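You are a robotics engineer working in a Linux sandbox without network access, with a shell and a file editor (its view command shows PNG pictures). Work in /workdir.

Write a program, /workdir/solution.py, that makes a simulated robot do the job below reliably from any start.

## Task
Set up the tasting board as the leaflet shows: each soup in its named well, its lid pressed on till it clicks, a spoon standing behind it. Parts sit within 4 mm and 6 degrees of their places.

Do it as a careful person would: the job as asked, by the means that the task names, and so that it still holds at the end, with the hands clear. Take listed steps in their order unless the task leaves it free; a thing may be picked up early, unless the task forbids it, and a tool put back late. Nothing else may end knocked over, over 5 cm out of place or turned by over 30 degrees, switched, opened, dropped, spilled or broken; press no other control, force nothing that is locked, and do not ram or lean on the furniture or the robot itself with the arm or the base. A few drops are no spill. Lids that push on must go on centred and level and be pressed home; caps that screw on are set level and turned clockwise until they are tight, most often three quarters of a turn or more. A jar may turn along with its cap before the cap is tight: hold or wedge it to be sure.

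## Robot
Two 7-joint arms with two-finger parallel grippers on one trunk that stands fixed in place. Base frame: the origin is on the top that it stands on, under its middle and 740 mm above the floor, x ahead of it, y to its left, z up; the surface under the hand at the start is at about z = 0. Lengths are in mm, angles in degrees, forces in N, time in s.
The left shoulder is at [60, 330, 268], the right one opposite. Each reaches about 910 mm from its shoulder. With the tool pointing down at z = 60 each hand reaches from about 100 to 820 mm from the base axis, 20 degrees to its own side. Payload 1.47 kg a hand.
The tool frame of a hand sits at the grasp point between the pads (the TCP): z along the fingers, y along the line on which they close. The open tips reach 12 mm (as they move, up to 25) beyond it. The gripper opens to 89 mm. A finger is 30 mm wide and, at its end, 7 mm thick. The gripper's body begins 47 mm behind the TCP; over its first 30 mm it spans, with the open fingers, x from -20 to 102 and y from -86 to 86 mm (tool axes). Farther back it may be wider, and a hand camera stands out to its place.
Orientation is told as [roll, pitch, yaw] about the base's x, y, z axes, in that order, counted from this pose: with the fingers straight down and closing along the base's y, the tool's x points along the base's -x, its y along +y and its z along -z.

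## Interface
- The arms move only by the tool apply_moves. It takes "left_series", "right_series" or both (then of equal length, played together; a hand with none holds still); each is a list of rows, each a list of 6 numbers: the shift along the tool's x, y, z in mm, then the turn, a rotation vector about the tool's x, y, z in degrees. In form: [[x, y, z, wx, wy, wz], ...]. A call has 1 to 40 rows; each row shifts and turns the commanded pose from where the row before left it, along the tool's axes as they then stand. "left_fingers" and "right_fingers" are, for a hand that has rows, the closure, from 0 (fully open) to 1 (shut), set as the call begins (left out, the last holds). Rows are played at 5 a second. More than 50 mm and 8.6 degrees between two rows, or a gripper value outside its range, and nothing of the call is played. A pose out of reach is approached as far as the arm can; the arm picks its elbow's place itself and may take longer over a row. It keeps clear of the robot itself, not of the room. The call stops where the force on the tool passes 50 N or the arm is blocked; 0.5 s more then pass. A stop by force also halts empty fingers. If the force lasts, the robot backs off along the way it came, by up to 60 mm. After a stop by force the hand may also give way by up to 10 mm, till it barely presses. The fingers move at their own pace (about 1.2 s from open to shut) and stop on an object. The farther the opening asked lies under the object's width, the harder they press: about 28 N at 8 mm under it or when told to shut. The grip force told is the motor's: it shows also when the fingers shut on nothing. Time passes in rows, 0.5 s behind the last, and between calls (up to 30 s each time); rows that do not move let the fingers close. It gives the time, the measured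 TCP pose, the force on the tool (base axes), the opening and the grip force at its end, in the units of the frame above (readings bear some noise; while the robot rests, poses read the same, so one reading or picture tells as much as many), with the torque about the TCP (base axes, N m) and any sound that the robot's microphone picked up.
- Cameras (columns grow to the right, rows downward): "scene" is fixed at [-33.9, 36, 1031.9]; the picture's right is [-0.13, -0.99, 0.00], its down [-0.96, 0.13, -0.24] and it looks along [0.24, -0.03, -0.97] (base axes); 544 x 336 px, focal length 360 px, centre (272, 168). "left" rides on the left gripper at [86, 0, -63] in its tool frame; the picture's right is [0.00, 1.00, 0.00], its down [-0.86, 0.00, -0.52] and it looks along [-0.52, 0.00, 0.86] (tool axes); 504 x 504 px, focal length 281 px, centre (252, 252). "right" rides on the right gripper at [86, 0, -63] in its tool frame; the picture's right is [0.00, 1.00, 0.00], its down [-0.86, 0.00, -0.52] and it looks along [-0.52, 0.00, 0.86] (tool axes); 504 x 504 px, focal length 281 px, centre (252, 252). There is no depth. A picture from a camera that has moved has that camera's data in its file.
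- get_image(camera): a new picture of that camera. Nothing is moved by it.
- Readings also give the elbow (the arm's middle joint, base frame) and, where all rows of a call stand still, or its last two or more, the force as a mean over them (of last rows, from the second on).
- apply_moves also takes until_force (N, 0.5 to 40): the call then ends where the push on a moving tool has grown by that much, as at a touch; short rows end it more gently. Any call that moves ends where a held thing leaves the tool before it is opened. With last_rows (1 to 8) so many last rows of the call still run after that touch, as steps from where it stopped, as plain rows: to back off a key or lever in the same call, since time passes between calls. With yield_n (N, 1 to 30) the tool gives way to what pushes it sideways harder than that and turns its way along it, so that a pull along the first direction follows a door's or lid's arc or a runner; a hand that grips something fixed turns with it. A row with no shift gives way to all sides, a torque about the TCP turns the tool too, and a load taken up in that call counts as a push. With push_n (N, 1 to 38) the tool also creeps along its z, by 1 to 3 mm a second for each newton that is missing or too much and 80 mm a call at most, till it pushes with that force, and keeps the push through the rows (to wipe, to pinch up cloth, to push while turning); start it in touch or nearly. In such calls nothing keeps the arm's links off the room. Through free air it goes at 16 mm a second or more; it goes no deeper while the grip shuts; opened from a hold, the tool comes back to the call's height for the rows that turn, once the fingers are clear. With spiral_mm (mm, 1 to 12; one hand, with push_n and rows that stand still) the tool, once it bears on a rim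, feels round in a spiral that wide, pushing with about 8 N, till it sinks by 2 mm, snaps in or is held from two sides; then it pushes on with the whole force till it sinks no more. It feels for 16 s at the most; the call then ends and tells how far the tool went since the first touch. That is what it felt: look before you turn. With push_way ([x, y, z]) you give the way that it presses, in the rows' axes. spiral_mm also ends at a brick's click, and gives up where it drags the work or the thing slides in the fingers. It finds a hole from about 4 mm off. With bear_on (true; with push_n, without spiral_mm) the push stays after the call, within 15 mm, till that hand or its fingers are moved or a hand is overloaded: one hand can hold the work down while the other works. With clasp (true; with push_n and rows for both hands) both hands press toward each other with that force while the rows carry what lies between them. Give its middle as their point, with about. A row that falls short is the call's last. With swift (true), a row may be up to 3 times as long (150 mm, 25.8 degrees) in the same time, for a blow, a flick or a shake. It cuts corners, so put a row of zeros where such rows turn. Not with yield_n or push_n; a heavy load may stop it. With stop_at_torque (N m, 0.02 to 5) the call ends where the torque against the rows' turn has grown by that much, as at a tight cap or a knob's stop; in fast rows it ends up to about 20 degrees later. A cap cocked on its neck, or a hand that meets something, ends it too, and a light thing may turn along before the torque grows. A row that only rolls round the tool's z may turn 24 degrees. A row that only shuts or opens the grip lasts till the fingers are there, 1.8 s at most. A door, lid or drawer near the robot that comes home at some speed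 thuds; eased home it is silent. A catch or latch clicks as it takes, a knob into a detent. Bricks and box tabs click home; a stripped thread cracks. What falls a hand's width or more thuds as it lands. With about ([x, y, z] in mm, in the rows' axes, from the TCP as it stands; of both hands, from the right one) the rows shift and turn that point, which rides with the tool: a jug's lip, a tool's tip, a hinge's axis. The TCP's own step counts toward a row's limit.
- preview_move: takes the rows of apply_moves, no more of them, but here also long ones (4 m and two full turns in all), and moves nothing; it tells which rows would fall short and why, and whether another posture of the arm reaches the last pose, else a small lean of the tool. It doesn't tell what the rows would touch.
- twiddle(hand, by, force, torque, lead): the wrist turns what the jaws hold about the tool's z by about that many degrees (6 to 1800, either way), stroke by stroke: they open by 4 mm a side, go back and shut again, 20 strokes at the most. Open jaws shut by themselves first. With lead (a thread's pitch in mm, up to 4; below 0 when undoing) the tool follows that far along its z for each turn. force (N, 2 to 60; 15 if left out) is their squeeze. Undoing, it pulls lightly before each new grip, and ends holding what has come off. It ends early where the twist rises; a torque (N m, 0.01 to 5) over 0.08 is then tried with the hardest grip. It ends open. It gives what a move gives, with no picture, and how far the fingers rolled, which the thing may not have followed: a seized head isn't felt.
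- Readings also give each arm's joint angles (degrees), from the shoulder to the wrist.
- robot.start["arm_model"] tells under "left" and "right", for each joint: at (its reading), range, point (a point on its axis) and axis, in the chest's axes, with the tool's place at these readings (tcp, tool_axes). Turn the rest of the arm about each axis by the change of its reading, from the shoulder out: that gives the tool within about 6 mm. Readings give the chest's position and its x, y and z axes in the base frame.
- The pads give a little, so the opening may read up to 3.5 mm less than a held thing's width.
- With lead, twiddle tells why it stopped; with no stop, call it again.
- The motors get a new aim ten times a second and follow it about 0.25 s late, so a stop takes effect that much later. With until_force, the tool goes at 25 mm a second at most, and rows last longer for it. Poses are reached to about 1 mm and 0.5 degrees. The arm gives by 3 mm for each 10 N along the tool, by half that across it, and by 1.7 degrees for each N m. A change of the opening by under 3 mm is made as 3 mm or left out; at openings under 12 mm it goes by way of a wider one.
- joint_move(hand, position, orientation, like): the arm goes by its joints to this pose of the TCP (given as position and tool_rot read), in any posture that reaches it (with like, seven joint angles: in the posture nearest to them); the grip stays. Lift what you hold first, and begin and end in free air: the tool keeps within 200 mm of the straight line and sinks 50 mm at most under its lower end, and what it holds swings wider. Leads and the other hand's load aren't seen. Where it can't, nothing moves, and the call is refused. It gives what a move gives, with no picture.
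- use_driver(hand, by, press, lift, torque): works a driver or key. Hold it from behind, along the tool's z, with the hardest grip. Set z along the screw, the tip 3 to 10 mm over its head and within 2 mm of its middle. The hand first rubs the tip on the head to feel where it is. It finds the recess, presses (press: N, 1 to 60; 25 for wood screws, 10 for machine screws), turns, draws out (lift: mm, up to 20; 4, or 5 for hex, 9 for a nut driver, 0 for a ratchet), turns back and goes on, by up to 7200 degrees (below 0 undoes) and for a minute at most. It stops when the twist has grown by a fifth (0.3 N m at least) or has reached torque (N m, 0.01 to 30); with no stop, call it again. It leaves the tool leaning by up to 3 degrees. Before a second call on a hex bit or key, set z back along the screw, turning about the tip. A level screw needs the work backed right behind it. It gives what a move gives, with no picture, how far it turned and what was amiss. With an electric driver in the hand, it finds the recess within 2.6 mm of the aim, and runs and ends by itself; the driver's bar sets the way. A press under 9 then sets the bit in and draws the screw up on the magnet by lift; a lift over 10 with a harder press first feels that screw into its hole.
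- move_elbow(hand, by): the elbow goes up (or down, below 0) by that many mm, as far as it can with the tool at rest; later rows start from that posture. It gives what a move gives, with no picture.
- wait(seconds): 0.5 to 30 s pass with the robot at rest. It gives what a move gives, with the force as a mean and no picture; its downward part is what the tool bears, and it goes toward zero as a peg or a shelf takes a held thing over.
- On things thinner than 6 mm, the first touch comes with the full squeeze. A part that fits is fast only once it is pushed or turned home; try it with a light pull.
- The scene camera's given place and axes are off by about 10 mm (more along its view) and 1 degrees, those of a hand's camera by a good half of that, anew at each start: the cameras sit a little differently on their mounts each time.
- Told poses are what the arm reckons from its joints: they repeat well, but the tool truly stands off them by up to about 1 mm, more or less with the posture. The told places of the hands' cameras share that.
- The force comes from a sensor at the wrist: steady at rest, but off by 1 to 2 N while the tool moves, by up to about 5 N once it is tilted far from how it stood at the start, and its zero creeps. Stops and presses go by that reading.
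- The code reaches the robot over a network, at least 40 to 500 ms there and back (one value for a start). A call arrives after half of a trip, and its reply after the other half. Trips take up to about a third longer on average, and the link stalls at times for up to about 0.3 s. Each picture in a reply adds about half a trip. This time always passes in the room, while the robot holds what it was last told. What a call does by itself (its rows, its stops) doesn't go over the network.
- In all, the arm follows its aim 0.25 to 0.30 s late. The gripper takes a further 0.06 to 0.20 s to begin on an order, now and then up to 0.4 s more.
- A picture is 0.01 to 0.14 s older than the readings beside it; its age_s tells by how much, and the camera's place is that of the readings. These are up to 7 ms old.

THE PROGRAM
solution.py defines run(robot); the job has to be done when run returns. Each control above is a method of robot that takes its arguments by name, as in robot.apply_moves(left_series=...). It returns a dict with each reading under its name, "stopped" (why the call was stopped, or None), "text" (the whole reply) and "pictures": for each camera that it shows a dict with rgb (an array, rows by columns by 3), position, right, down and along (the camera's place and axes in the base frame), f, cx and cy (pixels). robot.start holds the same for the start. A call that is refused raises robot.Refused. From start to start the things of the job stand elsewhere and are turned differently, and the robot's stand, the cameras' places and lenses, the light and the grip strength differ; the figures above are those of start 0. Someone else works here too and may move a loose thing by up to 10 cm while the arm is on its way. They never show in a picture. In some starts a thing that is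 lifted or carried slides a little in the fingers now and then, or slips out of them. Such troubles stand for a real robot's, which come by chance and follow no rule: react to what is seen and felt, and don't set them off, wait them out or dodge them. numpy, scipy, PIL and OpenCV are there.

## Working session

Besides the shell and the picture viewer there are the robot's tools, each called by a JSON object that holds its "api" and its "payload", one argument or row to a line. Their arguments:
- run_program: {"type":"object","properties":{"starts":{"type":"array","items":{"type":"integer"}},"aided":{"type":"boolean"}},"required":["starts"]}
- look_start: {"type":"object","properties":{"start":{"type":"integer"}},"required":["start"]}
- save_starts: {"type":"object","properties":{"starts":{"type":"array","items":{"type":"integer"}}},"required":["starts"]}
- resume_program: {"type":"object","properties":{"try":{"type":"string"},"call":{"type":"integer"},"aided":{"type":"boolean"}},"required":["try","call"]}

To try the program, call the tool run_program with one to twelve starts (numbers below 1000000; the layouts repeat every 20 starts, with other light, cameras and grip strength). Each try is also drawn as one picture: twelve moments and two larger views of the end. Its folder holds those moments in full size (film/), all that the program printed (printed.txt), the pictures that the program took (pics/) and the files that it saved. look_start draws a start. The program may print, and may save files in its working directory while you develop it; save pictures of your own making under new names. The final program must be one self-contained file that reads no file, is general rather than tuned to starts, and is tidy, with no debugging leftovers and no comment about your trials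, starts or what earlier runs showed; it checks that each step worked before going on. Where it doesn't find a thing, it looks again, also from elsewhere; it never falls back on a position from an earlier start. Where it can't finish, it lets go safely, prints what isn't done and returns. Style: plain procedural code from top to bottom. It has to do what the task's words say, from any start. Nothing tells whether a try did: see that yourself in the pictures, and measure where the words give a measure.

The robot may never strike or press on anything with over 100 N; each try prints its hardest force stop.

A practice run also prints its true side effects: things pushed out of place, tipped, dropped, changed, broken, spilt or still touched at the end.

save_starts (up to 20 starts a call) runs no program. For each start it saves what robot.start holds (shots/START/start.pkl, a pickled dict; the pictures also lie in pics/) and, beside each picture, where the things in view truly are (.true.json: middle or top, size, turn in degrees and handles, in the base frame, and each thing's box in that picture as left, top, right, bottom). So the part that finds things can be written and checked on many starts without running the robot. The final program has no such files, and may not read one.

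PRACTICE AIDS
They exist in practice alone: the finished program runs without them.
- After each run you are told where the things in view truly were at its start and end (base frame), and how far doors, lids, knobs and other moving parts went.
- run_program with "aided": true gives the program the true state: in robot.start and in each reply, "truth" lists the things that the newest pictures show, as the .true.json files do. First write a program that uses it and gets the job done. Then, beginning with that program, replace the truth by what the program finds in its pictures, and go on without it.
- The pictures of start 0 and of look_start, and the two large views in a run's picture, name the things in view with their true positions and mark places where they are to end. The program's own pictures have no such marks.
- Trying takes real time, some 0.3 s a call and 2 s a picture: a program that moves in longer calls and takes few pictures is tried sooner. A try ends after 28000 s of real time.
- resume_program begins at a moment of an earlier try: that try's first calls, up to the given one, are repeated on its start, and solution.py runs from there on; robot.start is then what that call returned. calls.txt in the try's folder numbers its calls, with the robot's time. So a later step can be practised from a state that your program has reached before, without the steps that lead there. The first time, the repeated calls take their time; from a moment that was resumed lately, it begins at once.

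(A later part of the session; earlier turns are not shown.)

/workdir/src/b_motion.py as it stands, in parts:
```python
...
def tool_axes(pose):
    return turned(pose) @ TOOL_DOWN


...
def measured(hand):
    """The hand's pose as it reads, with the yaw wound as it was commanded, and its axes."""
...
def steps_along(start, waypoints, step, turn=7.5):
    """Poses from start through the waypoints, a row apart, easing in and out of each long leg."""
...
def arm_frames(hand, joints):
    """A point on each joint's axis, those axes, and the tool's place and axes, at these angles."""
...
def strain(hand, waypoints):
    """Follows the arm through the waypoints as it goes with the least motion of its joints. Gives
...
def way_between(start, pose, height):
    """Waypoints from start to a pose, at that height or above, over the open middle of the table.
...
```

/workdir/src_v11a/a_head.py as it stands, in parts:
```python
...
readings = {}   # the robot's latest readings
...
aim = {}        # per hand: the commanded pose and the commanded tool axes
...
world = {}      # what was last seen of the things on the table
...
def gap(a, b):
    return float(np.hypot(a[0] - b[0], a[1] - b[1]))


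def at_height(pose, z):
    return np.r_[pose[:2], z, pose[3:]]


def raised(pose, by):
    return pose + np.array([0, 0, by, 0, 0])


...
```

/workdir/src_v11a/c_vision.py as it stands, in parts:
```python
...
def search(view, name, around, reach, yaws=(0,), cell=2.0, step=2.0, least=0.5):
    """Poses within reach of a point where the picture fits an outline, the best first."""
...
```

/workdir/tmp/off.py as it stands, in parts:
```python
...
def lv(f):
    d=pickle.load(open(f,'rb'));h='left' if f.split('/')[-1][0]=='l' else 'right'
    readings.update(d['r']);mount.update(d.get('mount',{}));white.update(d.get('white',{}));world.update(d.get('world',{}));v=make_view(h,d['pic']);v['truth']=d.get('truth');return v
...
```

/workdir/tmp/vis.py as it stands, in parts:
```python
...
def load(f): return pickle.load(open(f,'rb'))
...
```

```bash
cd /workdir && n=$(grep -n "fallen grip left \[ *284" runs/064_start127/log.txt | head -1 | cut -d: -f1); sed -n "$((n-6)),$((n+12))p" runs/064_start127/log.txt | cut -c1-420; echo ......; n=$(grep -n "fallen grip left \[ *387" runs/064_start127/log.txt | head -1 | cut -d: -f1); sed -n "$((n-3)),$((n+9))p" runs/064_start127/log.txt | cut -c1-250;  n=$(grep -n "fallen grip right \[ *38[78].* 0. *-17" runs/064_start127/log.txt | head -1 | cut -d: -f1); sed -n "$((n-3)),$((n+9))p" runs/064_start127/log.txt | cut -c1-250
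```

```text
438 l PIC spoon d[-0.3, -0.1, -132.9] z[-1.0, 7.0] yaw-54.0 tilt90
439 l apply {'left_fingers': 0.0} [292.3, 239.7, 135.5] [0.2, 0.1, 33.8] F [-0.2, 0.2, -0.9] w 88.7 q [0, -42, 23, 166, 19, 55, -140] t 735.1 
440 l PIC spoon d[-0.3, 0.3, -132.5] z[-1.0, 7.0] yaw-54.0 tilt90
   # located [ 292.5  239.8    2.2   91.5 -143.2] 0.99
   # TRUE [(array([-0.5,  0.2,  0.8]), 90)]
== lift_fallen spoon 40
   # fallen grip left [284.3 233.6  24.7  60.  216.8] -31.48
442 l apply {'left_fingers': 0.75} [294.9, 245.9, 135.6] [0.5, -0.4, 34.9] F [-0.4, 0.2, -1.5] w 88.7 q [51, -45, -32, 165, -27, 58, -103] t 739.4 ['the left forearm leant on something, up to 269 N', 'hardest press of base, trunk or arm so far: 267 N', 'stopped in row 1 (left hand): the arm was blocked (forearm on something outside); the commanded pose is now the measured one']
443 l apply  [293.5, 243.2, 135.3] [0.4, -0.1, 34.5] F [-1.1, -0.5, -0.9] w 88.7 q [49, -44, -30, 166, -25, 57, -105] t 741.3 ['the left forearm leant on something, up to 53 N', 'hardest press of base, trunk or arm so far: 267 N', 'stopped in row 1 (left hand): the arm was blocked (forearm on something outside); the commanded pose is now the measured one']
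444 l move_ {'by': 150} [293.4, 243.2, 135.2] [0.4, -0.1, 34.5] F [-0.7, 0.3, -0.9] w 88.7 q [33, -40, -14, 166, -11, 54, -116] t 742.5 ['left hand out of reach, approached as far as the arm can: row 1', 'hardest press of base, trunk or arm so far: 267 N']
445 l apply {'left_fingers': 0.0} [293.2, 243.3, 135.1] [-0.1, 0.0, 34.5] F [-0.8, 0.0, -0.5] w 88.7 q [33, -41, -14, 167, -11, 54, -116] t 743.5 ['hardest press of base, trunk or arm so far: 267 N']
446 l apply  [293.1, 242.8, 179.7] [-0.2, -0.1, 34.5] F [-0.6, -0.1, -0.9] w 88.7 q [33, -46, -12, 162, -9, 63, -117] t 744.5 ['hardest press of base, trunk or arm so far: 267 N']
== hunt spoon 40
447 l apply {'left_fingers': 0.0} [418.0, -8.2, 219.4] [0.0, 0.0, 11.9] F [-0.6, -0.3, -0.9] w 88.7 q [47, 5, -4, 113, 0, 63, -125] t 747.4 ['hardest press of base, trunk or arm so far: 267 N']
448 l PIC 
   # BOARD [0.7 0.1 0.  0.  0. ] 0.95
449 l apply {'left_fingers': 0.0} [293.2, 243.1, 179.3] [-0.1, -0.1, 34.7] F [-0.9, -0.4, -1.1] w 88.7 q [32, -45, -11, 162, -8, 63, -117] t 750.3 ['hardest press of base, trunk or arm so far: 267 N']
450 l PIC spoon d[-1.2, -3.1, -176.3] z[-1.0, 7.0] yaw-54.0 tilt90
451 l apply {'left_fingers': 0.0} [293.4, 243.0, 179.5] [-0.1, 0.1, 119.5] F [-0.6, -0.1, -0.9] w 88.7 q [13, -45, 7, 162, 6, 63, -45] t 753.9 ['hardest press of base, trunk or arm so far: 267 N']
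......
== lift_fallen spoon -40
821 l apply  [385.0, -188.0, 260.2] [0.0, 0.0, -3.0] F [-0.6, -0.3, -1.9] w 88.7 q [19, 44, 64, 72, -38, 87, -105] t 1420.5 ['hardest press of base, trunk or arm so far: 267 N']
822 l joint  [349.6, 391.8, 329.7] [0.0, 0.0, 90.1] F [-0.8, -0.6, -1.5] w 88.7 q [-30, -37, 13, 132, 8, 84, -111] t 1423.0 ['hardest press of base, trunk or arm so far: 267 N']
   # fallen grip right [ 388.5 -187.7   24.7    0.  -173.2] -91.52
824 r apply {'right_fingers': 0.75} [389.3, -188.3, 94.0] [0.1, 0.2, -173.3] F [-1.0, 0.2, 0.1] w 21.5 q [-28, -12, 52, 150, 16, 38, 5] t 1427.0 ['hardest press of base, trunk or arm so far: 267 N']
825 r apply  [389.2, -187.8, 54.9] [0.1, 0.3, -173.3] F [-0.8, 0.3, 0.4] w 21.5 q [-32, -2, 56, 152, 3, 29, 14] t 1428.9 ['hardest press of base, trunk or arm so far: 267 N']
826 r apply {'until_force': 3} [389.4, -187.5, 48.0] [0.0, 0.3, -173.3] F [-1.2, 0.1, 1.2] w 21.5 q [-32, 0, 56, 152, 0, 28, 17] t 1430.2 ['hardest press of base, trunk or arm so far: 267 N', 'TOUCH']
827 r apply  [389.8, -188.3, 48.1] [0.1, 0.3, -173.3] F [-1.2, 0.2, 0.5] w 22.0 q [-32, 0, 56, 152, -1, 28, 17] t 1431.0 ['hardest press of base, trunk or arm so far: 267 N']
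828 r apply {'right_fingers': 0.75} [389.7, -188.4, 49.0] [0.1, 0.3, -173.3] F [-0.7, 0.0, 0.1] w 21.5 q [-32, 0, 56, 152, 0, 28, 17] t 1431.9 ['hardest press of base, trunk or arm so far: 267 N']
829 r apply {'right_fingers': 0.66} [389.7, -188.2, 49.0] [0.1, 0.3, -173.3] F [-0.9, 0.0, 0.1] w 29.6 q [-32, 0, 56, 152, 0, 28, 17] t 1433.1 ['hardest press of base, trunk or arm so far: 267 N']
830 r apply  [389.1, -187.8, 179.6] [0.1, 0.4, -173.3] F [-0.9, 0.3, 0.1] w 29.6 q [-24, -26, 44, 143, 21, 57, 0] t 1435.2 ['hardest press of base, trunk or arm so far: 267 N']
== hunt spoon -40
831 r apply {'right_fingers': 0.0} [419.2, -8.4, 219.4] [0.0, 0.2, 96.9] F [-0.9, 0.1, 0.4] w 88.4 q [-60, -30, 90, 113, 32, 70, 102] t 1438.8 ['hardest press of base, trunk or arm so far: 267 N']sed: invalid option -- '3'
Usage: sed [OPTION]... {script-only-if-no-other-script} [input-file]...

  -n, --quiet, --silent
                 suppress automatic printing of pattern space
      --debug
                 annotate program execution
  -e script, --expression=script
                 add the script to the commands to be executed
  -f script-file, --file=script-file
                 add the contents of script-file to the commands to be executed
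  --follow-symlinks
                 follow symlinks when processing in place
  -i[SUFFIX], --in-place[=SUFFIX]
                 edit files in place (makes backup if SUFFIX supplied)
  -l N, --line-length=N
                 specify the desired line-wrap length for the 'l' command
  --posix
                 disable all GNU extensions.
  -E, -r, --regexp-extended
                 use extended regular expressions in the script
                 (for portability use POSIX -E).
  -s, --separate
                 consider files as separate rather than as a single,
                 continuous long stream.
      --sandbox
                 operate in sandbox mode (disable e/r/w commands).
  -u, --unbuffered
                 load minimal amounts of data from the input files and flush
                 the output buffers more often
  -z, --null-data
                 separate lines by NUL characters
      --help     display this help and exit
      --version  output version information and exit

If no -e, --expression, -f, or --file option is given, then the first
non-option argument is taken as the sed script to interpret.  All
remaining arguments are names of input files; if no input files are
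specified, then the standard input is read.

GNU sed home page: <https://www.gnu.org/software/sed/>.
General help using GNU software: <https://www.gnu.org/gethelp/>.
```

```bash
cd /workdir && ls runs | sed 's/_start/ /' | awk '{a[$1]=a[$1]" "$2} END{for(k in a) print k":"a[k]}' | sort | tail -32 | cut -c1-120; python3 - <<'E'
import glob,re,os
for d in sorted(glob.glob('/workdir/runs/0[3-5]*')):
    f=d+'/log.txt'
    if not os.path.exists(f): continue
    L=open(f).read().split('\n')
    if any('DRILL' in l for l in L) or not any(l.startswith('== meet_board') for l in L): continue
    ev=[];cur=None
    for i,l in enumerate(L):
        if l.startswith('== '): cur=l
        if 'left the' in l or 'leaves' in l or 'slip' in l:
            m=re.search(r'(\[[^\]]*\]) \[',l)
            nxt=next((x for x in L[i:] if '# TRUE' in x or 'STUCK' in x),'')
            loc=[x for x in L[i:L.index(nxt,i)] if '# located' in x][-1:] if nxt else ''
            ev.append(f"{cur[3:]} at {m[1] if m else ''} -> {loc[0][13:] if loc else ''} {'STUCK' if 'STUCK' in nxt else ''}")
    print(os.path.basename(d),' | '.join(ev)[:400]) if ev else None
E
```

```text
033: 0
034: 10
035: 10
036: 11 12 13 2 7 8
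037: 0 10 14 16 18 19
038: 0 14 15 17 3 6 9
039: 15
040: 30 31 32 33 34 35 36 37
041: 35
042: 35 38 39 40 41 42 43 44
043: 45 46 47 48 49 50 51 52 53 54
044: 52
045: 52
046: 45
047: 45
048: 45
049: 52 55 56 57 58 59 60 61 62 63
050: 55 64 65 66 67 68 69 70 71 72
051: 73 74 75 76 77 78 79 80 81 82 83 88
052: 83 84 85 86 87 89 90 91 92 93 94 95
053: 83
054: 84 85 86 87 89 90 91 92 93 94 95 96
055: 92
056: 97
057: 98 99
058: 100 101 102 103 104 105 106 107 108 109 110 111
059: 104 108
060: 124
061: 125 126
062: 125
063: 125
064: 127 128
030_start1 press_lid right at [419.3, 112.3, 98.6] ->   | press_lid right at [418.5, -48.4, 85.2] ->   | press_lid right at [419.3, -127.6, 80.9] ->  
030_start2 press_lid right at [367.8, 160.4, 97.3] ->   | press_lid right at [368.4, 80.0, 89.7] ->  
030_start4 deliver left cup 120 at [456.0, 219.7, 77.0] -> [ 421.4  239.9   23.    83.9 -163.5] 0.67  | press_lid right at [416.9, 162.1, 80.6] ->   | press_lid right at [416.6, 82.4, 90.3] ->   | press_lid right at [415.7, 3.4, 95.3] ->   | press_lid right at [416.8, -77.9, 91.8] ->  
030_start5 press_lid right at [367.9, 83.3, 95.7] ->   | press_lid right at [368.0, 2.9, 99.1] ->  
030_start7 put_aside left at [240.5, -27.8, 63.0] -> [ 422.2  -43.7   61.4  168.4 -129.3] 0.55  | deliver right lid 40 at [420.0, 31.4, 184.4] -> [418.1  30.7  30.4   1.  104.9] 0.63  | deliver right lid 40 at [417.5, 31.1, 184.5] -> [415.6  32.6  30.3   0.9 -28.7] 0.62  | deliver right lid 40 at [417.9, 30.8, 148.6] -> [417.3  31.6  30.4   1.2 142.2] 0.63  | deliver right lid 40 at [419.9, 32.3, 189.1] -> [
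030_start8 deliver left cup 40 at [310.8, 143.3, 77.7] -> [ 301.4  133.1   23.4   78.4 -133.4] 0.66  | press_lid right at [416.5, 211.5, 84.7] -> None 0 STUCK | press_lid right at [415.7, 132.0, 80.9] -> None 0 STUCK | press_lid right at [416.3, -27.0, 98.0] -> None 0 STUCK
036_start11 press_lid right at [418.1, 111.2, 98.9] ->   | press_lid right at [417.5, 30.5, 99.3] ->   | press_lid right at [419.1, -49.1, 87.0] ->   | press_lid right at [418.5, -129.4, 82.9] ->  
036_start12 press_lid right at [367.7, 214.0, 95.8] ->   | press_lid right at [368.0, 132.7, 97.4] ->  
036_start13 deliver left cup 40 at [384.4, 427.1, 76.4] -> [402.5 459.9  28.4   1.8 175.2] 0.92  | press_lid left at [416.3, 311.5, 91.4] ->   | press_lid right at [418.6, 233.2, 97.8] ->   | press_lid right at [419.9, 152.0, 97.5] ->   | press_lid right at [419.7, 72.3, 96.4] ->  
036_start2 deliver left cup 40 at [368.4, 81.6, 76.4] -> [369.5  83.1  36.1   0.5  30.1] 0.84  | press_lid right at [367.3, 159.9, 98.3] ->   | press_lid right at [368.4, 80.7, 99.1] ->   | press_lid right at [366.7, -0.4, 99.3] ->  
036_start7 press_lid right at [416.2, 32.1, 94.4] -> [515.4  45.4   3.2  89.6 114.6] 0.99  | press_lid right at [417.0, -48.0, 83.2] -> [515.4  45.4   3.2  89.6 114.6] 0.99 
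036_start8 deliver left cup 120 at [220.4, 147.3, 75.9] -> [221.6 150.3  27.6   1.  -87.3] 0.82  | press_lid right at [416.9, 212.0, 96.5] ->   | press_lid right at [416.7, 130.8, 86.1] ->  
037_start0 press_lid right at [317.7, 111.6, 97.7] -> [ 319.8 -127.7   55.3    1.3  152.6] 0.82  | press_lid right at [318.3, -129.6, 90.3] -> [ 319.8 -127.7   55.3    1.3  152.6] 0.82 
037_start10 press_lid right at [367.1, 112.1, 84.2] ->   | press_lid right at [366.9, 33.9, 94.6] ->  
037_start14 press_lid right at [417.0, 212.0, 95.2] ->   | press_lid right at [417.9, 52.7, 99.1] ->   | press_lid right at [417.6, -26.2, 95.9] ->  
037_start16 press_lid right at [417.3, 210.6, 95.2] ->   | press_lid right at [418.7, 130.0, 83.3] ->   | press_lid right at [418.6, 50.8, 98.2] ->   | press_lid right at [417.8, -29.6, 90.1] ->  
037_start18 deliver left cup 40 at [279.7, 187.2, 77.4] -> [274.7 184.3  27.9   0.8 111.6] 0.88 
037_start19 press_lid right at [366.9, 162.2, 85.9] -> [ 251.3 -138.     7.9    1.    25.1] 0.87  | press_lid right at [367.4, 82.6, 98.3] -> [ 251.3 -138.     7.9    1.    25.1] 0.87  | deliver right lid -40 at [241.6, -120.4, 65.7] -> [ 251.3 -138.     7.9    1.    25.1] 0.87  | press_lid right at [367.2, 2.6, 100.3] ->   | press_lid right at [368.3, -77.5, 80.6] ->  
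038_start0 press_lid right at [317.4, 111.0, 97.6] -> [ 314.5   29.4   58.3   11.  -155.5] 0.83  | press_lid right at [319.5, 31.5, 81.8] ->  
038_start14 press_lid right at [418.3, 212.6, 96.6] ->   | press_lid right at [417.6, 131.3, 97.6] ->   | press_lid right at [417.5, 52.5, 90.2] ->  
038_start15 press_lid right at [367.0, 64.3, 86.0] ->   | press_lid right at [367.5, -15.9, 97.8] ->  
038_start17 press_lid right at [368.9, 110.5, 94.6] ->  
038_start3 press_lid right at [316.4, 111.9, 89.3] ->   | press_lid right at [317.7, 31.4, 98.0] ->   | press_lid right at [319.9, -130.2, 93.6] ->  
038_start6 press_lid right at [418.4, 212.0, 95.3] ->   | press_lid right at [417.9, 132.5, 96.8] ->   | press_lid right at [418.9, 52.4, 98.7] ->   | press_lid right at [417.8, -28.1, 92.8] ->  
038_start9 press_lid right at [419.0, 211.3, 94.5] ->   | press_lid right at [418.1, 131.6, 97.4] ->   | press_lid right at [418.6, 51.7, 99.5] ->   | press_lid right at [419.2, -28.9, 97.6] ->  
040_start30 press_lid right at [368.2, 110.3, 82.8] ->   | press_lid right at [369.2, 31.3, 85.8] ->  
040_start31 press_lid right at [416.9, 32.5, 97.3] ->  
040_start32 press_lid right at [364.8, 211.8, 95.4] ->   | press_lid right at [364.9, 52.3, 96.5] ->  
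040_start33 press_lid right at [418.4, 233.9, 82.3] ->   | press_lid right at [419.1, 153.5, 98.6] ->  
040_start34 press_lid right at [418.0, 212.1, 95.9] ->   | press_lid right at [418.4, 132.3, 97.0] ->   | press_lid right at [419.5, 53.1, 80.6] ->  
040_start35 deliver left cup -40 at [317.9, 108.7, 85.5] -> [324.6 137.6  27.6   2.2 -42.8] 0.83  | put_aside left at [170.9, -123.2, 67.8] ->  
040_start36 deliver right lid 120 at [420.6, 212.3, 119.9] -> [445.5 188.3  46.7  39.  -42.6] 0.75  | press_lid right at [416.3, 211.6, 95.6] ->   | press_lid right at [417.8, 132.8, 84.1] ->   | press_lid right at [418.2, 53.3, 95.1] ->   | press_lid left at [419.4, -26.3, 97.6] ->  
040_start37 press_lid right at [366.6, 34.0, 95.4] ->  
042_start35 press_lid right at [367.5, 62.3, 99.1] ->   | press_lid right at [368.0, -16.6, 96.8] ->  
042_start38 press_lid right at [416.7, 111.4, 97.8] ->   | press_lid right at [415.3, 31.7, 99.3] ->   | press_lid right at [415.8, -128.1, 96.2] ->  
042_start39 press_lid right at [369.5, 2.3, 80.4] ->   | press_lid right at [369.5, -78.2, 98.4] ->  
042_start40 press_lid right at [316.0, 112.8, 97.9] ->   | press_lid right at [317.5, 32.4, 88.6] ->  
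042_start41 press_lid right at [418.8, 112.3, 88.5] ->   | press_lid right at [420.0, 32.7, 98.9] ->  
042_start42 press_lid right at [366.1, 161.9, 83.4] -> [509.3  84.9   2.2  92.8  91.4] 0.99  | press_lid right at [367.0, 83.2, 98.6] -> [509.3  84.9   2.2  92.8  91.4] 0.99  | press_lid right at [367.8, -76.7, 94.5] -> [509.3  84.9   2.2  92.8  91.4] 0.99  | deliver right spoon 40 at [459.8, 67.9, 109.6] -> [509.3  84.9   2.2  92.8  91.4] 0.99  | put_aside left at [203.8, -98.5, 147.8] -> [204.4 -99.5   3.1 
042_start43 press_lid right at [318.1, 113.7, 98.9] -> [ 210.7 -210.9    7.7    0.6 -122.6] 0.9  | press_lid right at [318.8, 33.4, 85.4] -> [ 210.7 -210.9    7.7    0.6 -122.6] 0.9  | deliver right lid -40 at [215.3, -183.7, 66.7] -> [ 210.7 -210.9    7.7    0.6 -122.6] 0.9  | press_lid right at [318.7, -126.9, 95.1] ->  
042_start44 deliver left cup -120 at [326.5, -49.3, 91.9] -> [325.8 -47.4  22.9  78.8  27.3] 0.57  | press_lid right at [416.7, 162.2, 85.8] -> [321.1 -58.5   7.8   0.9  42.7] 0.85  | press_lid right at [417.0, 81.9, 84.0] -> [321.1 -58.5   7.8   0.9  42.7] 0.85  | deliver right lid -40 at [341.6, -42.8, 98.7] -> [321.1 -58.5   7.8   0.9  42.7] 0.85  | press_lid right at [417.6, -77.8, 98.7] ->  
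043_start45 press_lid right at [368.3, 160.7, 94.9] ->   | press_lid right at [369.0, 81.7, 98.4] ->   | press_lid right at [368.1, 2.1, 97.4] ->   | press_lid right at [368.3, -79.1, 98.0] ->  
043_start46 deliver left cup 40 at [211.9, 185.6, 77.8] -> [154.2 219.3  22.3  80.3 121.3] 0.63  | press_lid right at [417.7, 213.6, 92.3] ->   | press_lid right at [419.5, 136.3, 81.3] ->  
043_start47 press_lid right at [417.7, 112.8, 96.8] ->   | press_lid right at [418.6, -47.3, 95.0] ->   | press_lid right at [418.2, -126.8, 88.1] ->  
043_start48 press_lid right at [415.8, 211.9, 93.1] -> [290.5 162.9   2.2  92.   25.7] 1.03  | press_lid right at [418.4, 54.2, 80.4] -> [290.5 162.9   2.2  92.   25.7] 1.03 
043_start49 press_lid right at [419.1, 53.3, 99.6] ->  
043_start50 press_lid right at [367.0, 111.8, 98.1] -> [ 368.4 -127.3   56.6    1.1  159.8] 0.81  | press_lid right at [369.3, 34.1, 80.6] -> [ 368.4 -127.3   56.6    1.1  159.8] 0.81  | press_lid right at [368.0, -47.5, 99.0] -> [ 368.4 -127.3   56.6    1.1  159.8] 0.81  | press_lid right at [368.7, -128.7, 99.0] ->  
043_start51 press_lid right at [418.6, 112.5, 96.5] ->   | press_lid right at [419.4, 33.7, 100.1] ->   | press_lid right at [418.5, -126.9, 94.8] ->  
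043_start52 deliver left cup 40 at [367.2, 130.7, 92.4] -> [376.  130.9  39.9  36.8 -12.3] 0.87  | put_aside right at [169.2, 111.8, 161.2] -> [266.1  85.6  11.6 179.7 -77. ] 0.95 
043_start53 deliver left lid 120 at [296.9, 317.5, 67.4] -> [283.7 285.5   7.3   1.   92.9] 0.93  | press_lid left at [416.2, 311.4, 85.5] ->   | press_lid right at [418.9, 230.8, 94.4] ->   | press_lid right at [419.2, 151.6, 95.1] ->  
043_start54 press_lid right at [419.1, 212.0, 96.1] ->   | press_lid right at [420.5, -27.3, 80.3] ->  
049_start52 press_lid right at [365.5, 212.6, 96.6] -> [ 239.9 -237.7    8.2    1.2 -165.9] 0.86  | press_lid right at [365.3, 132.8, 92.3] -> [ 239.9 -237.7    8.2    1.2 -165.9] 0.86  | deliver right lid -120 at [274.6, -215.0, 67.3] -> [ 239.9 -237.7    8.2    1.2 -165.9] 0.86  | press_lid right at [368.0, -25.6, 80.5] ->  
049_start55 press_lid right at [367.4, 61.3, 80.1] -> [430.6   3.2  25.1  91.1 159.8] 1.01  | press_lid right at [367.5, -100.5, 97.6] -> [430.6   3.2  25.1  91.1 159.8] 1.01  | press_lid right at [367.4, -178.6, 86.5] -> [430.6   3.2  25.1  91.1 159.8] 1.01  | deliver right spoon 40 at [418.0, -16.9, 120.2] -> [430.6   3.2  25.1  91.1 159.8] 1.01  | put_aside left at [414.9, 360.9, 114.3] -> [ 406.3  369.1  
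049_start56 deliver left cup 120 at [254.0, 241.3, 75.8] -> [222.9 261.1  28.5   3.9   4.8] 0.89  | press_lid right at [417.9, 212.0, 92.3] ->   | press_lid right at [417.2, 133.6, 98.7] ->   | press_lid right at [417.7, 51.9, 98.1] ->  
049_start57 press_lid right at [370.1, 111.9, 95.1] ->   | press_lid right at [370.0, 32.9, 96.9] ->   | press_lid right at [370.7, -129.1, 99.7] ->  
049_start58 deliver left cup -120 at [417.6, -129.0, 91.5] -> [596.5  22.3  30.8  55.1 -15. ] 0.51  | press_lid right at [418.7, 113.0, 99.1] ->  
049_start59 press_lid right at [366.3, 163.6, 83.1] ->   | press_lid right at [365.2, 83.2, 88.7] ->   | press_lid right at [365.3, 3.8, 90.1] ->  
049_start60 press_lid right at [318.4, 111.6, 94.1] ->   | press_lid right at [317.9, -128.0, 97.7] ->  
049_start61 press_lid right at [418.5, 113.2, 97.4] ->   | press_lid right at [418.1, 34.2, 98.3] ->   | press_lid right at [417.9, -47.7, 82.1] ->  
049_start62 press_lid right at [369.1, 160.6, 96.9] -> [364.6 -75.2  58.7  11.5 156.6] 0.77  | press_lid right at [369.0, 81.5, 98.7] -> [364.6 -75.2  58.7  11.5 156.6] 0.77  | press_lid right at [370.6, 1.7, 97.4] -> [364.6 -75.2  58.7  11.5 156.6] 0.77  | press_lid right at [370.5, -76.9, 100.7] ->  
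049_start63 deliver left cup 120 at [318.3, 112.1, 103.6] -> [ 311.3  111.9   40.    35.5 -172.9] 0.8  | press_lid right at [317.7, 113.3, 98.5] -> [456.9 -62.5   3.8  89.7  80.9] 1.05  | press_lid right at [317.7, -47.0, 98.0] -> [456.9 -62.5   3.8  89.7  80.9] 1.05  | press_lid right at [317.1, -127.1, 96.5] -> [456.9 -62.5   3.8  89.7  80.9] 1.05  | deliver right spoon -40 at [410.0, -70.8, 104.7] -> [456.
050_start55 press_lid right at [368.9, -20.1, 94.7] ->   | press_lid right at [368.4, -98.6, 100.9] ->   | press_lid right at [368.6, -179.4, 98.8] ->  
050_start64 deliver left cup -120 at [417.8, -78.0, 77.7] -> None 0  | press_lid right at [416.3, 160.6, 96.6] -> [ 452.9 -118.8   26.8   88.5   77.9] 0.96  | press_lid right at [417.2, 81.9, 98.4] -> [ 452.9 -118.8   26.8   88.5   77.9] 0.96  | press_lid right at [415.9, 1.2, 99.0] -> [ 452.9 -118.8   26.8   88.5   77.9] 0.96  | press_lid right at [416.9, -78.1, 94.8] -> [ 452.9 -118.8   26.8   88.5   77.9] 
050_start65 press_lid right at [367.5, 160.0, 82.8] ->   | press_lid right at [367.3, 81.2, 90.6] ->  
050_start66 press_lid right at [416.3, 213.0, 95.4] ->   | press_lid right at [415.5, 133.5, 92.5] ->   | press_lid right at [417.0, 53.8, 98.2] ->   | press_lid right at [416.9, -26.9, 84.5] ->  
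050_start67 press_lid right at [417.7, 33.8, 85.1] ->   | press_lid right at [416.7, -46.7, 87.8] ->   | press_lid right at [417.1, -125.4, 100.0] ->  
050_start68 press_lid right at [420.8, 212.7, 93.5] ->  STUCK | press_lid right at [418.8, 132.9, 98.6] ->  STUCK | press_lid right at [418.8, 51.6, 94.8] ->  STUCK
050_start69 deliver left cup 120 at [250.9, 74.2, 76.4] -> [297.5 143.   22.7  80.4 -94.1] 0.65  | deliver left cup 120 at [343.6, 201.0, 91.8] -> [297.5 143.   22.7  80.4 -94.1] 0.65  | deliver left cup 40 at [500.3, 363.9, 78.3] -> [479.6 381.5  24.5  78.7 -72.1] 0.68  | press_lid right at [419.2, 213.0, 81.1] ->   | press_lid right at [419.1, 131.3, 99.1] ->   | press_lid right at [418.2, 51.8, 86.1] ->   
050_start70 press_lid right at [369.6, 110.7, 100.6] ->   | press_lid right at [368.4, 32.6, 99.1] ->  
050_start71 press_lid right at [418.8, 111.6, 96.5] ->   | press_lid right at [418.5, 33.3, 86.2] ->   | press_lid right at [419.3, -47.3, 89.6] ->   | press_lid right at [420.5, -127.4, 80.5] ->  
050_start72 press_lid right at [367.9, 213.1, 95.6] ->   | press_lid right at [367.5, 132.4, 98.2] ->   | press_lid right at [366.9, -26.6, 83.4] ->  
051_start73 press_lid left at [417.9, 312.8, 99.0] ->   | press_lid right at [417.2, 230.8, 94.5] ->   | press_lid right at [418.4, 150.8, 98.2] ->   | press_lid right at [419.5, 70.7, 84.9] ->  
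051_start74 press_lid right at [416.5, 211.1, 94.7] ->   | press_lid right at [416.6, 132.2, 86.8] ->   | press_lid right at [416.6, 52.5, 95.2] ->   | press_lid right at [417.1, -28.1, 100.1] ->  
051_start75 press_lid right at [367.2, 63.4, 99.0] ->   | press_lid right at [367.6, -16.7, 82.9] ->   | press_lid right at [366.8, -176.7, 94.2] ->  
051_start76 press_lid right at [416.6, 214.7, 80.9] ->   | press_lid right at [415.9, 53.3, 97.6] ->  
051_start77 press_lid right at [366.9, -48.7, 100.4] ->  
051_start78 press_lid right at [420.2, 32.9, 87.5] ->   | press_lid right at [419.4, -46.5, 99.5] ->   | press_lid right at [419.6, -127.8, 91.2] ->  
051_start79 press_lid right at [367.1, 81.5, 95.9] ->   | press_lid right at [368.0, -78.2, 90.9] ->  
051_start80 press_lid right at [318.1, 111.2, 96.2] ->  
051_start81 press_lid right at [415.8, 113.0, 80.3] ->   | press_lid right at [416.7, 34.0, 80.0] ->   | press_lid right at [416.4, -47.2, 89.4] ->  
051_start82 press_lid right at [367.4, 163.2, 96.4] ->   | press_lid right at [367.7, 84.1, 99.0] ->  
051_start88 press_lid right at [415.4, 211.5, 84.9] ->   | press_lid right at [416.4, 131.4, 98.0] ->   | press_lid right at [417.8, -28.1, 81.0] ->  
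053_start83 deliver left cup 40 at [328.8, 315.9, 77.2] -> [ 290.7  335.1   23.4   81.  -115.8] 0.66  | press_lid right at [319.8, 113.3, 99.0] ->   | press_lid right at [318.5, 33.2, 88.1] ->   | press_lid right at [318.7, -127.4, 99.7] ->  
054_start84 deliver left cup -40 at [176.8, 183.9, 77.3] -> [ 254.4  -23.    22.3   81.5 -141. ] 0.66  | deliver right cup -40 at [355.5, 13.9, 93.1] -> [ 254.4  -23.    22.3   81.5 -141. ] 0.66  | deliver left cup -40 at [222.4, 0.8, 77.6] -> [180.2  67.9  22.8  80.7  93.4] 0.57  | press_lid right at [417.1, 162.4, 96.8] -> [ 301.1 -113.3    8.4    1.6  127.1] 0.88  | deliver right lid -40 at [291.2, -73.6, 
054_start85 press_lid right at [368.2, 161.4, 98.0] ->   | press_lid right at [371.0, 82.7, 80.4] ->   | press_lid right at [370.4, 2.7, 80.3] ->   | press_lid right at [367.9, -78.2, 97.3] ->  
054_start86 press_lid right at [417.9, 212.7, 97.5] ->   | press_lid right at [418.1, 134.0, 97.6] ->   | press_lid right at [418.8, 52.5, 82.9] ->   | press_lid right at [418.4, -26.2, 98.8] ->  
054_start87 press_lid right at [417.7, 111.3, 95.1] ->   | press_lid right at [418.3, 32.6, 93.4] ->   | press_lid right at [419.1, -47.6, 84.4] ->   | press_lid right at [418.2, -127.9, 97.6] ->  
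054_start89 deliver left cup 120 at [351.2, 181.5, 90.8] -> [ 241.6  131.8   23.2   77.9 -153.4] 0.64  | lift_fallen cup 120 at [213.9, 123.8, 98.6] -> [258.6 127.7  28.1   1.1  64. ] 0.88  | press_lid right at [416.4, 213.8, 94.1] ->   | press_lid right at [417.3, 133.1, 94.0] ->   | press_lid right at [419.5, 52.1, 99.1] ->   | press_lid right at [418.8, -26.4, 82.7] ->  
054_start90 deliver left cup 120 at [368.2, 111.3, 91.6] -> [350.5 115.7  50.3   1.7 -63.2] 0.8  | press_lid right at [368.7, 32.8, 95.9] -> [ 368.9 -126.6   56.5    1.6  150.5] 0.81  | deliver right lid -120 at [371.1, -119.6, 94.1] -> [ 368.9 -126.6   56.5    1.6  150.5] 0.81 
054_start91 press_lid right at [415.3, 111.3, 93.8] ->   | press_lid right at [417.9, 32.9, 80.4] ->   | press_lid right at [417.6, -128.6, 99.2] ->  
054_start92 press_lid right at [366.7, 211.6, 81.1] ->   | press_lid right at [367.3, 133.1, 98.2] ->   | press_lid right at [369.1, 53.2, 80.2] ->  
054_start93 deliver left lid 120 at [419.6, 312.3, 119.9] -> [427.4 308.9  58.9  12.  -13.5] 0.82  | press_lid left at [418.6, 312.7, 80.3] ->   | press_lid right at [418.7, 231.5, 84.7] ->   | press_lid right at [419.5, 151.3, 81.2] ->   | press_lid right at [420.4, 72.9, 80.9] ->  
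054_start94 press_lid right at [415.8, 212.3, 96.2] ->   | press_lid right at [417.2, 132.6, 97.7] ->  
054_start95 press_lid right at [368.2, 61.9, 82.6] ->   | press_lid right at [367.7, -17.8, 80.5] ->   | press_lid right at [369.3, -98.0, 88.1] ->   | press_lid right at [367.1, -177.4, 96.4] ->  
054_start96 press_lid right at [417.4, 211.5, 93.7] ->   | press_lid right at [417.7, 133.4, 95.8] ->  
055_start92 press_lid right at [367.0, 212.7, 82.5] ->   | press_lid right at [366.6, 133.0, 85.6] ->   | press_lid right at [366.6, 52.7, 93.7] ->  
057_start98 press_lid right at [416.6, 112.6, 92.9] ->   | press_lid right at [417.0, 30.9, 97.3] ->   | press_lid right at [415.8, -127.8, 97.0] ->  
057_start99 press_lid right at [367.9, 163.1, 83.4] ->   | press_lid right at [367.8, 84.1, 84.4] ->   | press_lid right at [369.0, -76.5, 84.3] ->  
059_start104 press_lid right at [418.2, 162.5, 82.9] ->  
059_start108 press_lid right at [419.2, 213.0, 80.7] ->   | press_lid right at [418.4, 132.0, 82.2] ->   | press_lid right at [418.2, 52.5, 97.2] ->   | press_lid right at [417.1, -27.2, 97.9] ->  
```

```bash
cd /workdir && python3 - <<'E'
import glob,re,os
tot=0
for d in sorted(glob.glob('/workdir/runs/0[3-5]*')):
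    f=d+'/log.txt'
    if not os.path.exists(f): continue
    L=open(f).read().split('\n')
    if any('DRILL' in l for l in L) or not any(l.startswith('== meet_board') for l in L) or int(os.path.basename(d)[:3])<36: continue
    tot+=1; cur=None; first=set(); ev=[]
    for i,l in enumerate(L):
        if l.startswith('== hunt spoon') and l not in first:
            first.add(l)
            nxt=next((x for x in L[i:] if '# TRUE' in x or 'STUCK' in x),'')
            loc=[x for x in L[i:L.index(nxt,i)] if '# located' in x][-1:] if nxt else ['']
            slip=[re.search(r'(\[[^\]]*\]) \[',x)[1] for x in L[max(i-8,0):i] if 'left the' in x or 'leaves' in x or 'slip' in x]
            ev.append(f"{cur[3:]} slip{slip} -> {loc[0][13:]} {'STUCK' if 'STUCK' in nxt else ''}")
        if l.startswith('== '): cur=l
    print(os.path.basename(d),' | '.join(ev)[:300]) if ev else None
print(tot)
E
```

```text
036_start7 set_spoon right 40 slip[] -> [515.4  45.4   3.2  89.6 114.6] 0.99 
042_start42 deliver right spoon 40 slip['[459.8, 67.9, 109.6]'] -> [509.3  84.9   2.2  92.8  91.4] 0.99 
043_start48 put_aside right slip[] -> [290.5 162.9   2.2  92.   25.7] 1.03 
049_start55 deliver right spoon 40 slip['[418.0, -16.9, 120.2]'] -> [430.6   3.2  25.1  91.1 159.8] 1.01  | put_aside right slip[] -> [194.7 -95.9   3.8  90.1   3.3] 1.01 
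049_start63 deliver right spoon -40 slip['[410.0, -70.8, 104.7]'] -> [456.9 -62.5   3.8  89.7  80.9] 1.05 
050_start64 deliver right spoon -120 slip['[462.2, -100.8, 121.0]'] -> [ 452.9 -118.8   26.8   88.5   77.9] 0.96 
054_start90 put_aside right slip[] -> [ 404.  -372.6    2.7   89.8  -19.5] 0.99 
107
```

```bash
cd /workdir/tmp && cat > el1.py <<'E'
from off import *
import re,sys
model=pickle.load(open('/workdir/shots/7/start.pkl','rb'))['arm_model']
print(np.array(model['left']['range']).tolist())
lv('/workdir/runs/064_start127/l440.pkl'); readings['arm_model']=model
aim['left']=measured('left')
pick=np.array([284.3,233.6,24.7,60,216.8])
def trace(hand,way):
    joints=np.array(readings[hand+'_joint angles'],float)
    for k,pose in enumerate(steps_along(aim[hand][0],way,25)):
        points,axes,place,tool=arm_frames(hand,joints)
        if k%4==0: print(pose.round(),joints.round(),'el',points[3].round(),'wr',points[4].round(),points[5].round(),points[6].round())
        error=np.r_[pose[:3]-place,300*Rotation.from_matrix(tool_axes(pose)@tool.T).as_rotvec()]
        joints+=np.degrees(np.linalg.lstsq(np.vstack([np.cross(axes,place-points).T,300*axes.T]),error,rcond=1e-3)[0])
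    print(pose.round(),joints.round(),'el',points[3].round(),'wr',points[4].round(),points[5].round(),points[6].round())
way=way_between(aim['left'][0],raised(pick,70),150); print(np.array(way),strain('left',way),strain('left',way+[pick]),world['middle'])
trace('left',way)
E
python3 el1.py
```

```text
[[-175.0, 175.0], [-116.0, 118.0], [-175.0, 175.0], [-3.0, 181.0], [-175.0, 175.0], [-95.0, 178.0], [-175.0, 175.0]]
[[292.3 239.7 150.    0.1  33.8]
 [284.3 233.6 150.    0.  216.8]
 [284.3 233.6 150.   60.  216.8]
 [284.3 233.6  94.7  60.  216.8]] 1 1 [416.58  -8.35]
[292. 240. 150.   0.  34.] [  -0.  -42.   23.  166.   19.   55. -140.] el [-101.  309.  517.] wr [218. 248. 383.] [218. 248. 383.] [293. 240. 286.]
[291. 239. 150.   0.  58.] [  -4.  -45.   26.  164.   21.   60. -125.] el [-113.  296.  508.] wr [216. 245. 397.] [216. 245. 397.] [292. 239. 300.]
[290. 238. 150.   0.  86.] [  -9.  -48.   32.  164.   26.   62. -101.] el [-120.  272.  498.] wr [214. 238. 397.] [214. 238. 397.] [290. 238. 300.]
[289. 237. 150.   0. 115.] [-15. -51.  37. 164.  31.  64. -77.] el [-126.  247.  485.] wr [213. 232. 397.] [213. 232. 397.] [289. 237. 300.]
[288. 236. 150.   0. 143.] [-20. -55.  42. 163.  37.  68. -52.] el [-131.  221.  468.] wr [213. 225. 397.] [213. 225. 397.] [288. 236. 300.]
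[286. 235. 150.   0. 171.] [-26. -59.  47. 163.  41.  72. -28.] el [-134.  194.  448.] wr [212. 219. 397.] [212. 219. 397.] [287. 235. 300.]
[285. 234. 150.   0. 200.] [-30. -64.  50. 162.  46.  76.  -4.] el [-135.  169.  425.] wr [213. 213. 397.] [213. 213. 397.] [285. 234. 300.]
[284. 234. 150.   3. 217.] [-34. -69.  53. 162.  49.  81.  17.] el [-133.  148.  403.] wr [213. 208. 397.] [213. 208. 397.] [284. 234. 300.]
[284. 234. 150.  30. 217.] [-16. -91.  64. 170.  53.  75.  31.] el [-209.  203.  287.] wr [135. 174. 353.] [135. 174. 353.] [237. 200. 290.]
[284. 234. 150.  57. 217.] [   8. -105.   92.  172.   54.   73.   54.] el [-227.  317.  189.] wr [ 72. 153. 273.] [ 72. 153. 273.] [192. 165. 247.]
[284. 234. 115.  60. 217.] [  15. -104.  107.  171.   56.   72.   64.] el [-223.  355.  180.] wr [ 59. 151. 224.] [ 59. 151. 224.] [180. 156. 205.]
[284. 234.  95.  60. 217.] [  15. -101.  116.  170.   63.   69.   68.] el [-225.  359.  187.] wr [ 59. 154. 199.] [ 59. 154. 199.] [180. 156. 175.]
```

```bash
cd /workdir && grep -l "leant on\|something outside" runs/0[3-6]*/log.txt | tr '\n' ' '; echo; grep -h "leant on\|something outside" runs/064_start127/log.txt | cut -c1-215 | sed 's/F \[[^]]*\]//' | head -14
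```

```text
runs/030_start2/log.txt runs/030_start4/log.txt runs/030_start7/log.txt runs/031_start15/log.txt runs/037_start0/log.txt runs/043_start52/log.txt runs/046_start45/log.txt runs/064_start127/log.txt 
442 l apply {'left_fingers': 0.75} [294.9, 245.9, 135.6] [0.5, -0.4, 34.9]  w 88.7 q [51, -45, -32, 165, -27, 58, -103] t 739.4 ['the left forearm leant on something, up to 269 N', 'hardest press 
443 l apply  [293.5, 243.2, 135.3] [0.4, -0.1, 34.5]  w 88.7 q [49, -44, -30, 166, -25, 57, -105] t 741.3 ['the left forearm leant on something, up to 53 N', 'hardest press of base, trunk or arm 
466 l apply {'left_fingers': 0.75} [294.0, 242.6, 134.8] [0.2, -0.3, 34.3]  w 88.7 q [48, -44, -29, 166, -24, 57, -106] t 780.4 ['the left forearm leant on something, up to 205 N', 'hardest press
470 l apply  [291.3, 239.7, 180.5] [0.1, 0.0, 33.7]  w 88.7 q [48, -49, -25, 161, -20, 67, -106] t 784.9 ['the left forearm leant on something, up to 9 N', 'hardest press of base, trunk or arm so
471 l apply  [292.1, 240.5, 211.1] [0.7, -0.2, 33.9]  w 88.7 q [46, -49, -20, 156, -17, 72, -109] t 787.3 ['the left forearm leant on something, up to 63 N', 'hardest press of base, trunk or arm 
496 l apply {'left_fingers': 0.75} [347.2, 393.6, 326.2] [0.3, -0.9, 90.6]  w 88.7 q [38, -46, -32, 131, -24, 90, -75] t 833.5 ['the left forearm leant on something, up to 185 N', 'hardest press 
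521 l apply {'left_fingers': 0.75} [347.2, 393.4, 325.5] [0.6, -0.2, 90.6]  w 88.7 q [39, -46, -33, 131, -24, 91, -75] t 881.6 ['the left forearm leant on something, up to 142 N', 'hardest press 
548 l apply {'left_fingers': 0.75} [348.2, 393.4, 327.8] [0.5, -0.4, 90.5]  w 88.7 q [38, -46, -33, 131, -23, 91, -76] t 931.6 ['the left forearm leant on something, up to 140 N', 'hardest press 
575 l apply {'left_fingers': 0.75} [347.9, 394.2, 327.2] [0.5, -0.5, 90.7]  w 88.7 q [39, -46, -33, 131, -24, 91, -75] t 981.9 ['the left forearm leant on something, up to 133 N', 'hardest press 
```

```bash
cd /workdir/tmp && cat > el2.py <<'E'
from off import *
import re,os
model=pickle.load(open('/workdir/shots/7/start.pkl','rb'))
readings.update(model)
def arr(s): return np.array([float(x) for x in re.split('[ ,]+',s.strip())])
def parse(l):
    m=re.match(r'\d+ ([lr]) \w+ +(\{.*?\})? ?\[([^]]*)\] \[([^]]*)\] F .* q \[([^]]*)\]',l)
    return m and (m[1],arr(m[3]),arr(m[4]),arr(m[5]))
def old_way(start,pose,height):
    first,last=(at_height(p,max(p[2],height)) for p in (start,pose)); way=[first,last,pose]
    if gap(first,last)>90 or abs(first[4]-last[4])>20: way[1:1]=[np.r_[np.clip(p[0],270,world['middle'][0]+55),p[1:]] for p in (first,last)]
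    return way
rows=[]
for d in sorted(glob.glob('/workdir/runs/0[2-6]*')):
    if not os.path.exists(d+'/log.txt'): continue
    L=open(d+'/log.txt').read().split('\n'); P=sorted(glob.glob(d+'/[lr]*.pkl'))
    if not any('fallen grip left' in l for l in L): continue
    world['middle']=pickle.load(open(P[-1],'rb'))['world'].get('middle',[370,0])
    last=None
    for i,l in enumerate(L):
        p=parse(l)
        if p and p[0]=='l': last=p
        if 'fallen grip left' in l and last:
            pick=arr(re.search(r'\[([^]]*)\]',l)[1])
            nxt=next((x for x in L[i:] if parse(x) and parse(x)[0]=='l'),None)
            if nxt is None or len(pick)!=5: continue
            readings.update({'left_position':last[1],'left_tool_rot':last[2],'left_joint angles':last[3]}); aim.clear(); aim['left']=measured('left')
            way=(way_between if int(os.path.basename(d)[:3])>=63 else old_way)(aim['left'][0],raised(pick,70),150)
            joints=last[3].copy(); F=[]
            for pose in steps_along(aim['left'][0],way,25):
                points,axes,place,tool=arm_frames('left',joints)
                F.append([points[4,0],joints[1],-joints[3],-abs(axes[3,2])*100,points[3,2],points[3,0]])
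                error=np.r_[pose[:3]-place,300*Rotation.from_matrix(tool_axes(pose)@tool.T).as_rotvec()]
                joints+=np.degrees(np.linalg.lstsq(np.vstack([np.cross(axes,place-points).T,300*axes.T]),error,rcond=1e-3)[0])
            dev=np.abs(parse(nxt)[3]-joints)[:3].max()
            rows.append((dev,os.path.basename(d),pick.round().astype(int).tolist(),'s',int(strain('left',way)),np.min(F,axis=0).round().astype(int).tolist(),'HIT' if 'leant' in nxt or 'outside' in nxt else ''))
print('dev run pick strain [wrist x, q2, -q4, -tilt, elbow z, elbow x]',len(rows))
for r in sorted(rows,key=lambda r:r[5][0])[:34]: print(round(r[0]),*r[1:])
print('others with dev>20'); 
for r in sorted(rows,key=lambda r:r[5][0])[34:]:
    if r[0]>20 or r[-1]: print(round(r[0]),*r[1:])
E
python3 el2.py
```

```text
dev run pick strain [wrist x, q2, -q4, -tilt, elbow z, elbow x] 130
2 048_start45 [246, 396, 24, 70, 140] s 1 [42, -58, -176, -67, 467, -161] 
159 064_start127 [281, 231, 22, 70, 216] s 1 [45, -113, -172, -93, 133, -218] HIT
158 064_start127 [281, 231, 22, 70, 217] s 1 [46, -113, -171, -94, 132, -218] HIT
143 064_start127 [282, 231, 22, 70, 217] s 1 [50, -82, -175, -99, 301, -235] HIT
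102 030_start8 [285, 116, 36, 60, 227] s 3 [58, -93, -182, -100, 248, -235] 
150 064_start127 [285, 234, 25, 60, 217] s 1 [58, -112, -172, -94, 145, -218] HIT
151 064_start127 [284, 234, 25, 60, 217] s 1 [58, -112, -172, -94, 144, -218] HIT
148 064_start127 [284, 234, 25, 60, 217] s 1 [59, -107, -173, -97, 174, -228] HIT
0 054_start89 [226, 124, 39, -30, 27] s 1 [75, -76, -167, -86, 362, -175] 
3 042_start42 [201, -90, 26, 60, 111] s 2 [88, -53, -168, -80, 445, -142] 
70 043_start52 [264, 86, 27, -30, 3] s 1 [89, -67, -167, -76, 419, -194] 
1 036_start7 [233, -89, 26, 60, 112] s 2 [94, 32, -165, -62, 449, 222] 
1 031_start15 [189, 109, 35, -10, 43] s 0 [101, -50, -164, -56, 484, -141] 
12 035_start10 [236, -252, 26, 60, 107] s 3 [109, -54, -153, -75, 424, -124] 
0 030_start7 [236, 122, 38, -30, 60] s 1 [110, -59, -162, -82, 434, -174] 
8 060_start124 [193, 37, 24, 0, 173] s 1 [119, -78, -150, -95, 343, -199] 
32 053_start83 [280, 314, 36, 60, 244] s 1 [124, -64, -172, -88, 407, -193] 
0 054_start84 [242, -33, 37, -20, 39] s 0 [124, -53, -148, -70, 476, -132] 
1 035_start10 [202, 88, 25, 0, 70] s 0 [131, -52, -161, -64, 473, -154] 
1 043_start46 [147, 231, 38, -30, 121] s 1 [139, -71, -162, -86, 387, -196] 
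154 046_start45 [336, -294, 23, 70, 124] s 3 [147, -78, -154, -92, 311, -118] HIT
0 049_start55 [227, 18, 25, 0, 124] s 0 [159, -46, -147, -60, 502, -109] 
1 042_start44 [344, 155, 52, -30, 9] s 0 [166, -52, -170, -53, 480, -142] 
0 037_start0 [307, 247, 40, -20, 53] s 0 [184, -52, -170, -54, 478, -143] 
1 037_start0 [364, 375, 36, 70, 138] s 0 [184, -29, -168, -23, 546, -12] 
2 043_start48 [240, 6, 26, 60, 88] s 0 [184, -30, -169, -32, 541, -56] 
1 061_start126 [272, -160, 25, 60, 96] s 0 [187, -53, -159, -65, 475, -129] 
0 049_start63 [304, 111, 66, 10, 187] s 0 [192, -46, -156, -63, 491, -104] 
34 026_start15 [378, 252, 29, 30, 162] s 0 [206, -58, -171, -69, 449, -122] 
5 061_start125 [173, -85, 26, 60, 65] s 0 [206, -43, -154, -29, 516, -84] 
4 043_start52 [450, 534, 23, 70, 170] s 0 [207, -10, -158, -9, 549, 80] 
64 037_start0 [368, 323, 41, -30, 46] s 0 [209, -52, -173, -62, 475, -111] 
1 043_start48 [288, 162, 25, 0, 26] s 0 [212, -51, -162, -46, 490, -122] 
97 043_start52 [447, 522, 23, 70, 180] s 3 [212, -22, -163, -29, 553, -13] 
others with dev>20
26 043_start52 [376, 511, 23, 70, 257] s 3 [223, -101, -168, -100, 210, -28] 
22 064_start127 [393, -187, 28, -20, 7] s 1 [274, -40, -138, -83, 401, -74] 
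143 060_start124 [430, -251, 57, 0, 188] s 1 [283, -67, -136, -85, 363, -53] 
133 061_start125 [374, -254, 58, -10, 195] s 1 [283, -65, -137, -85, 375, -62] 
```

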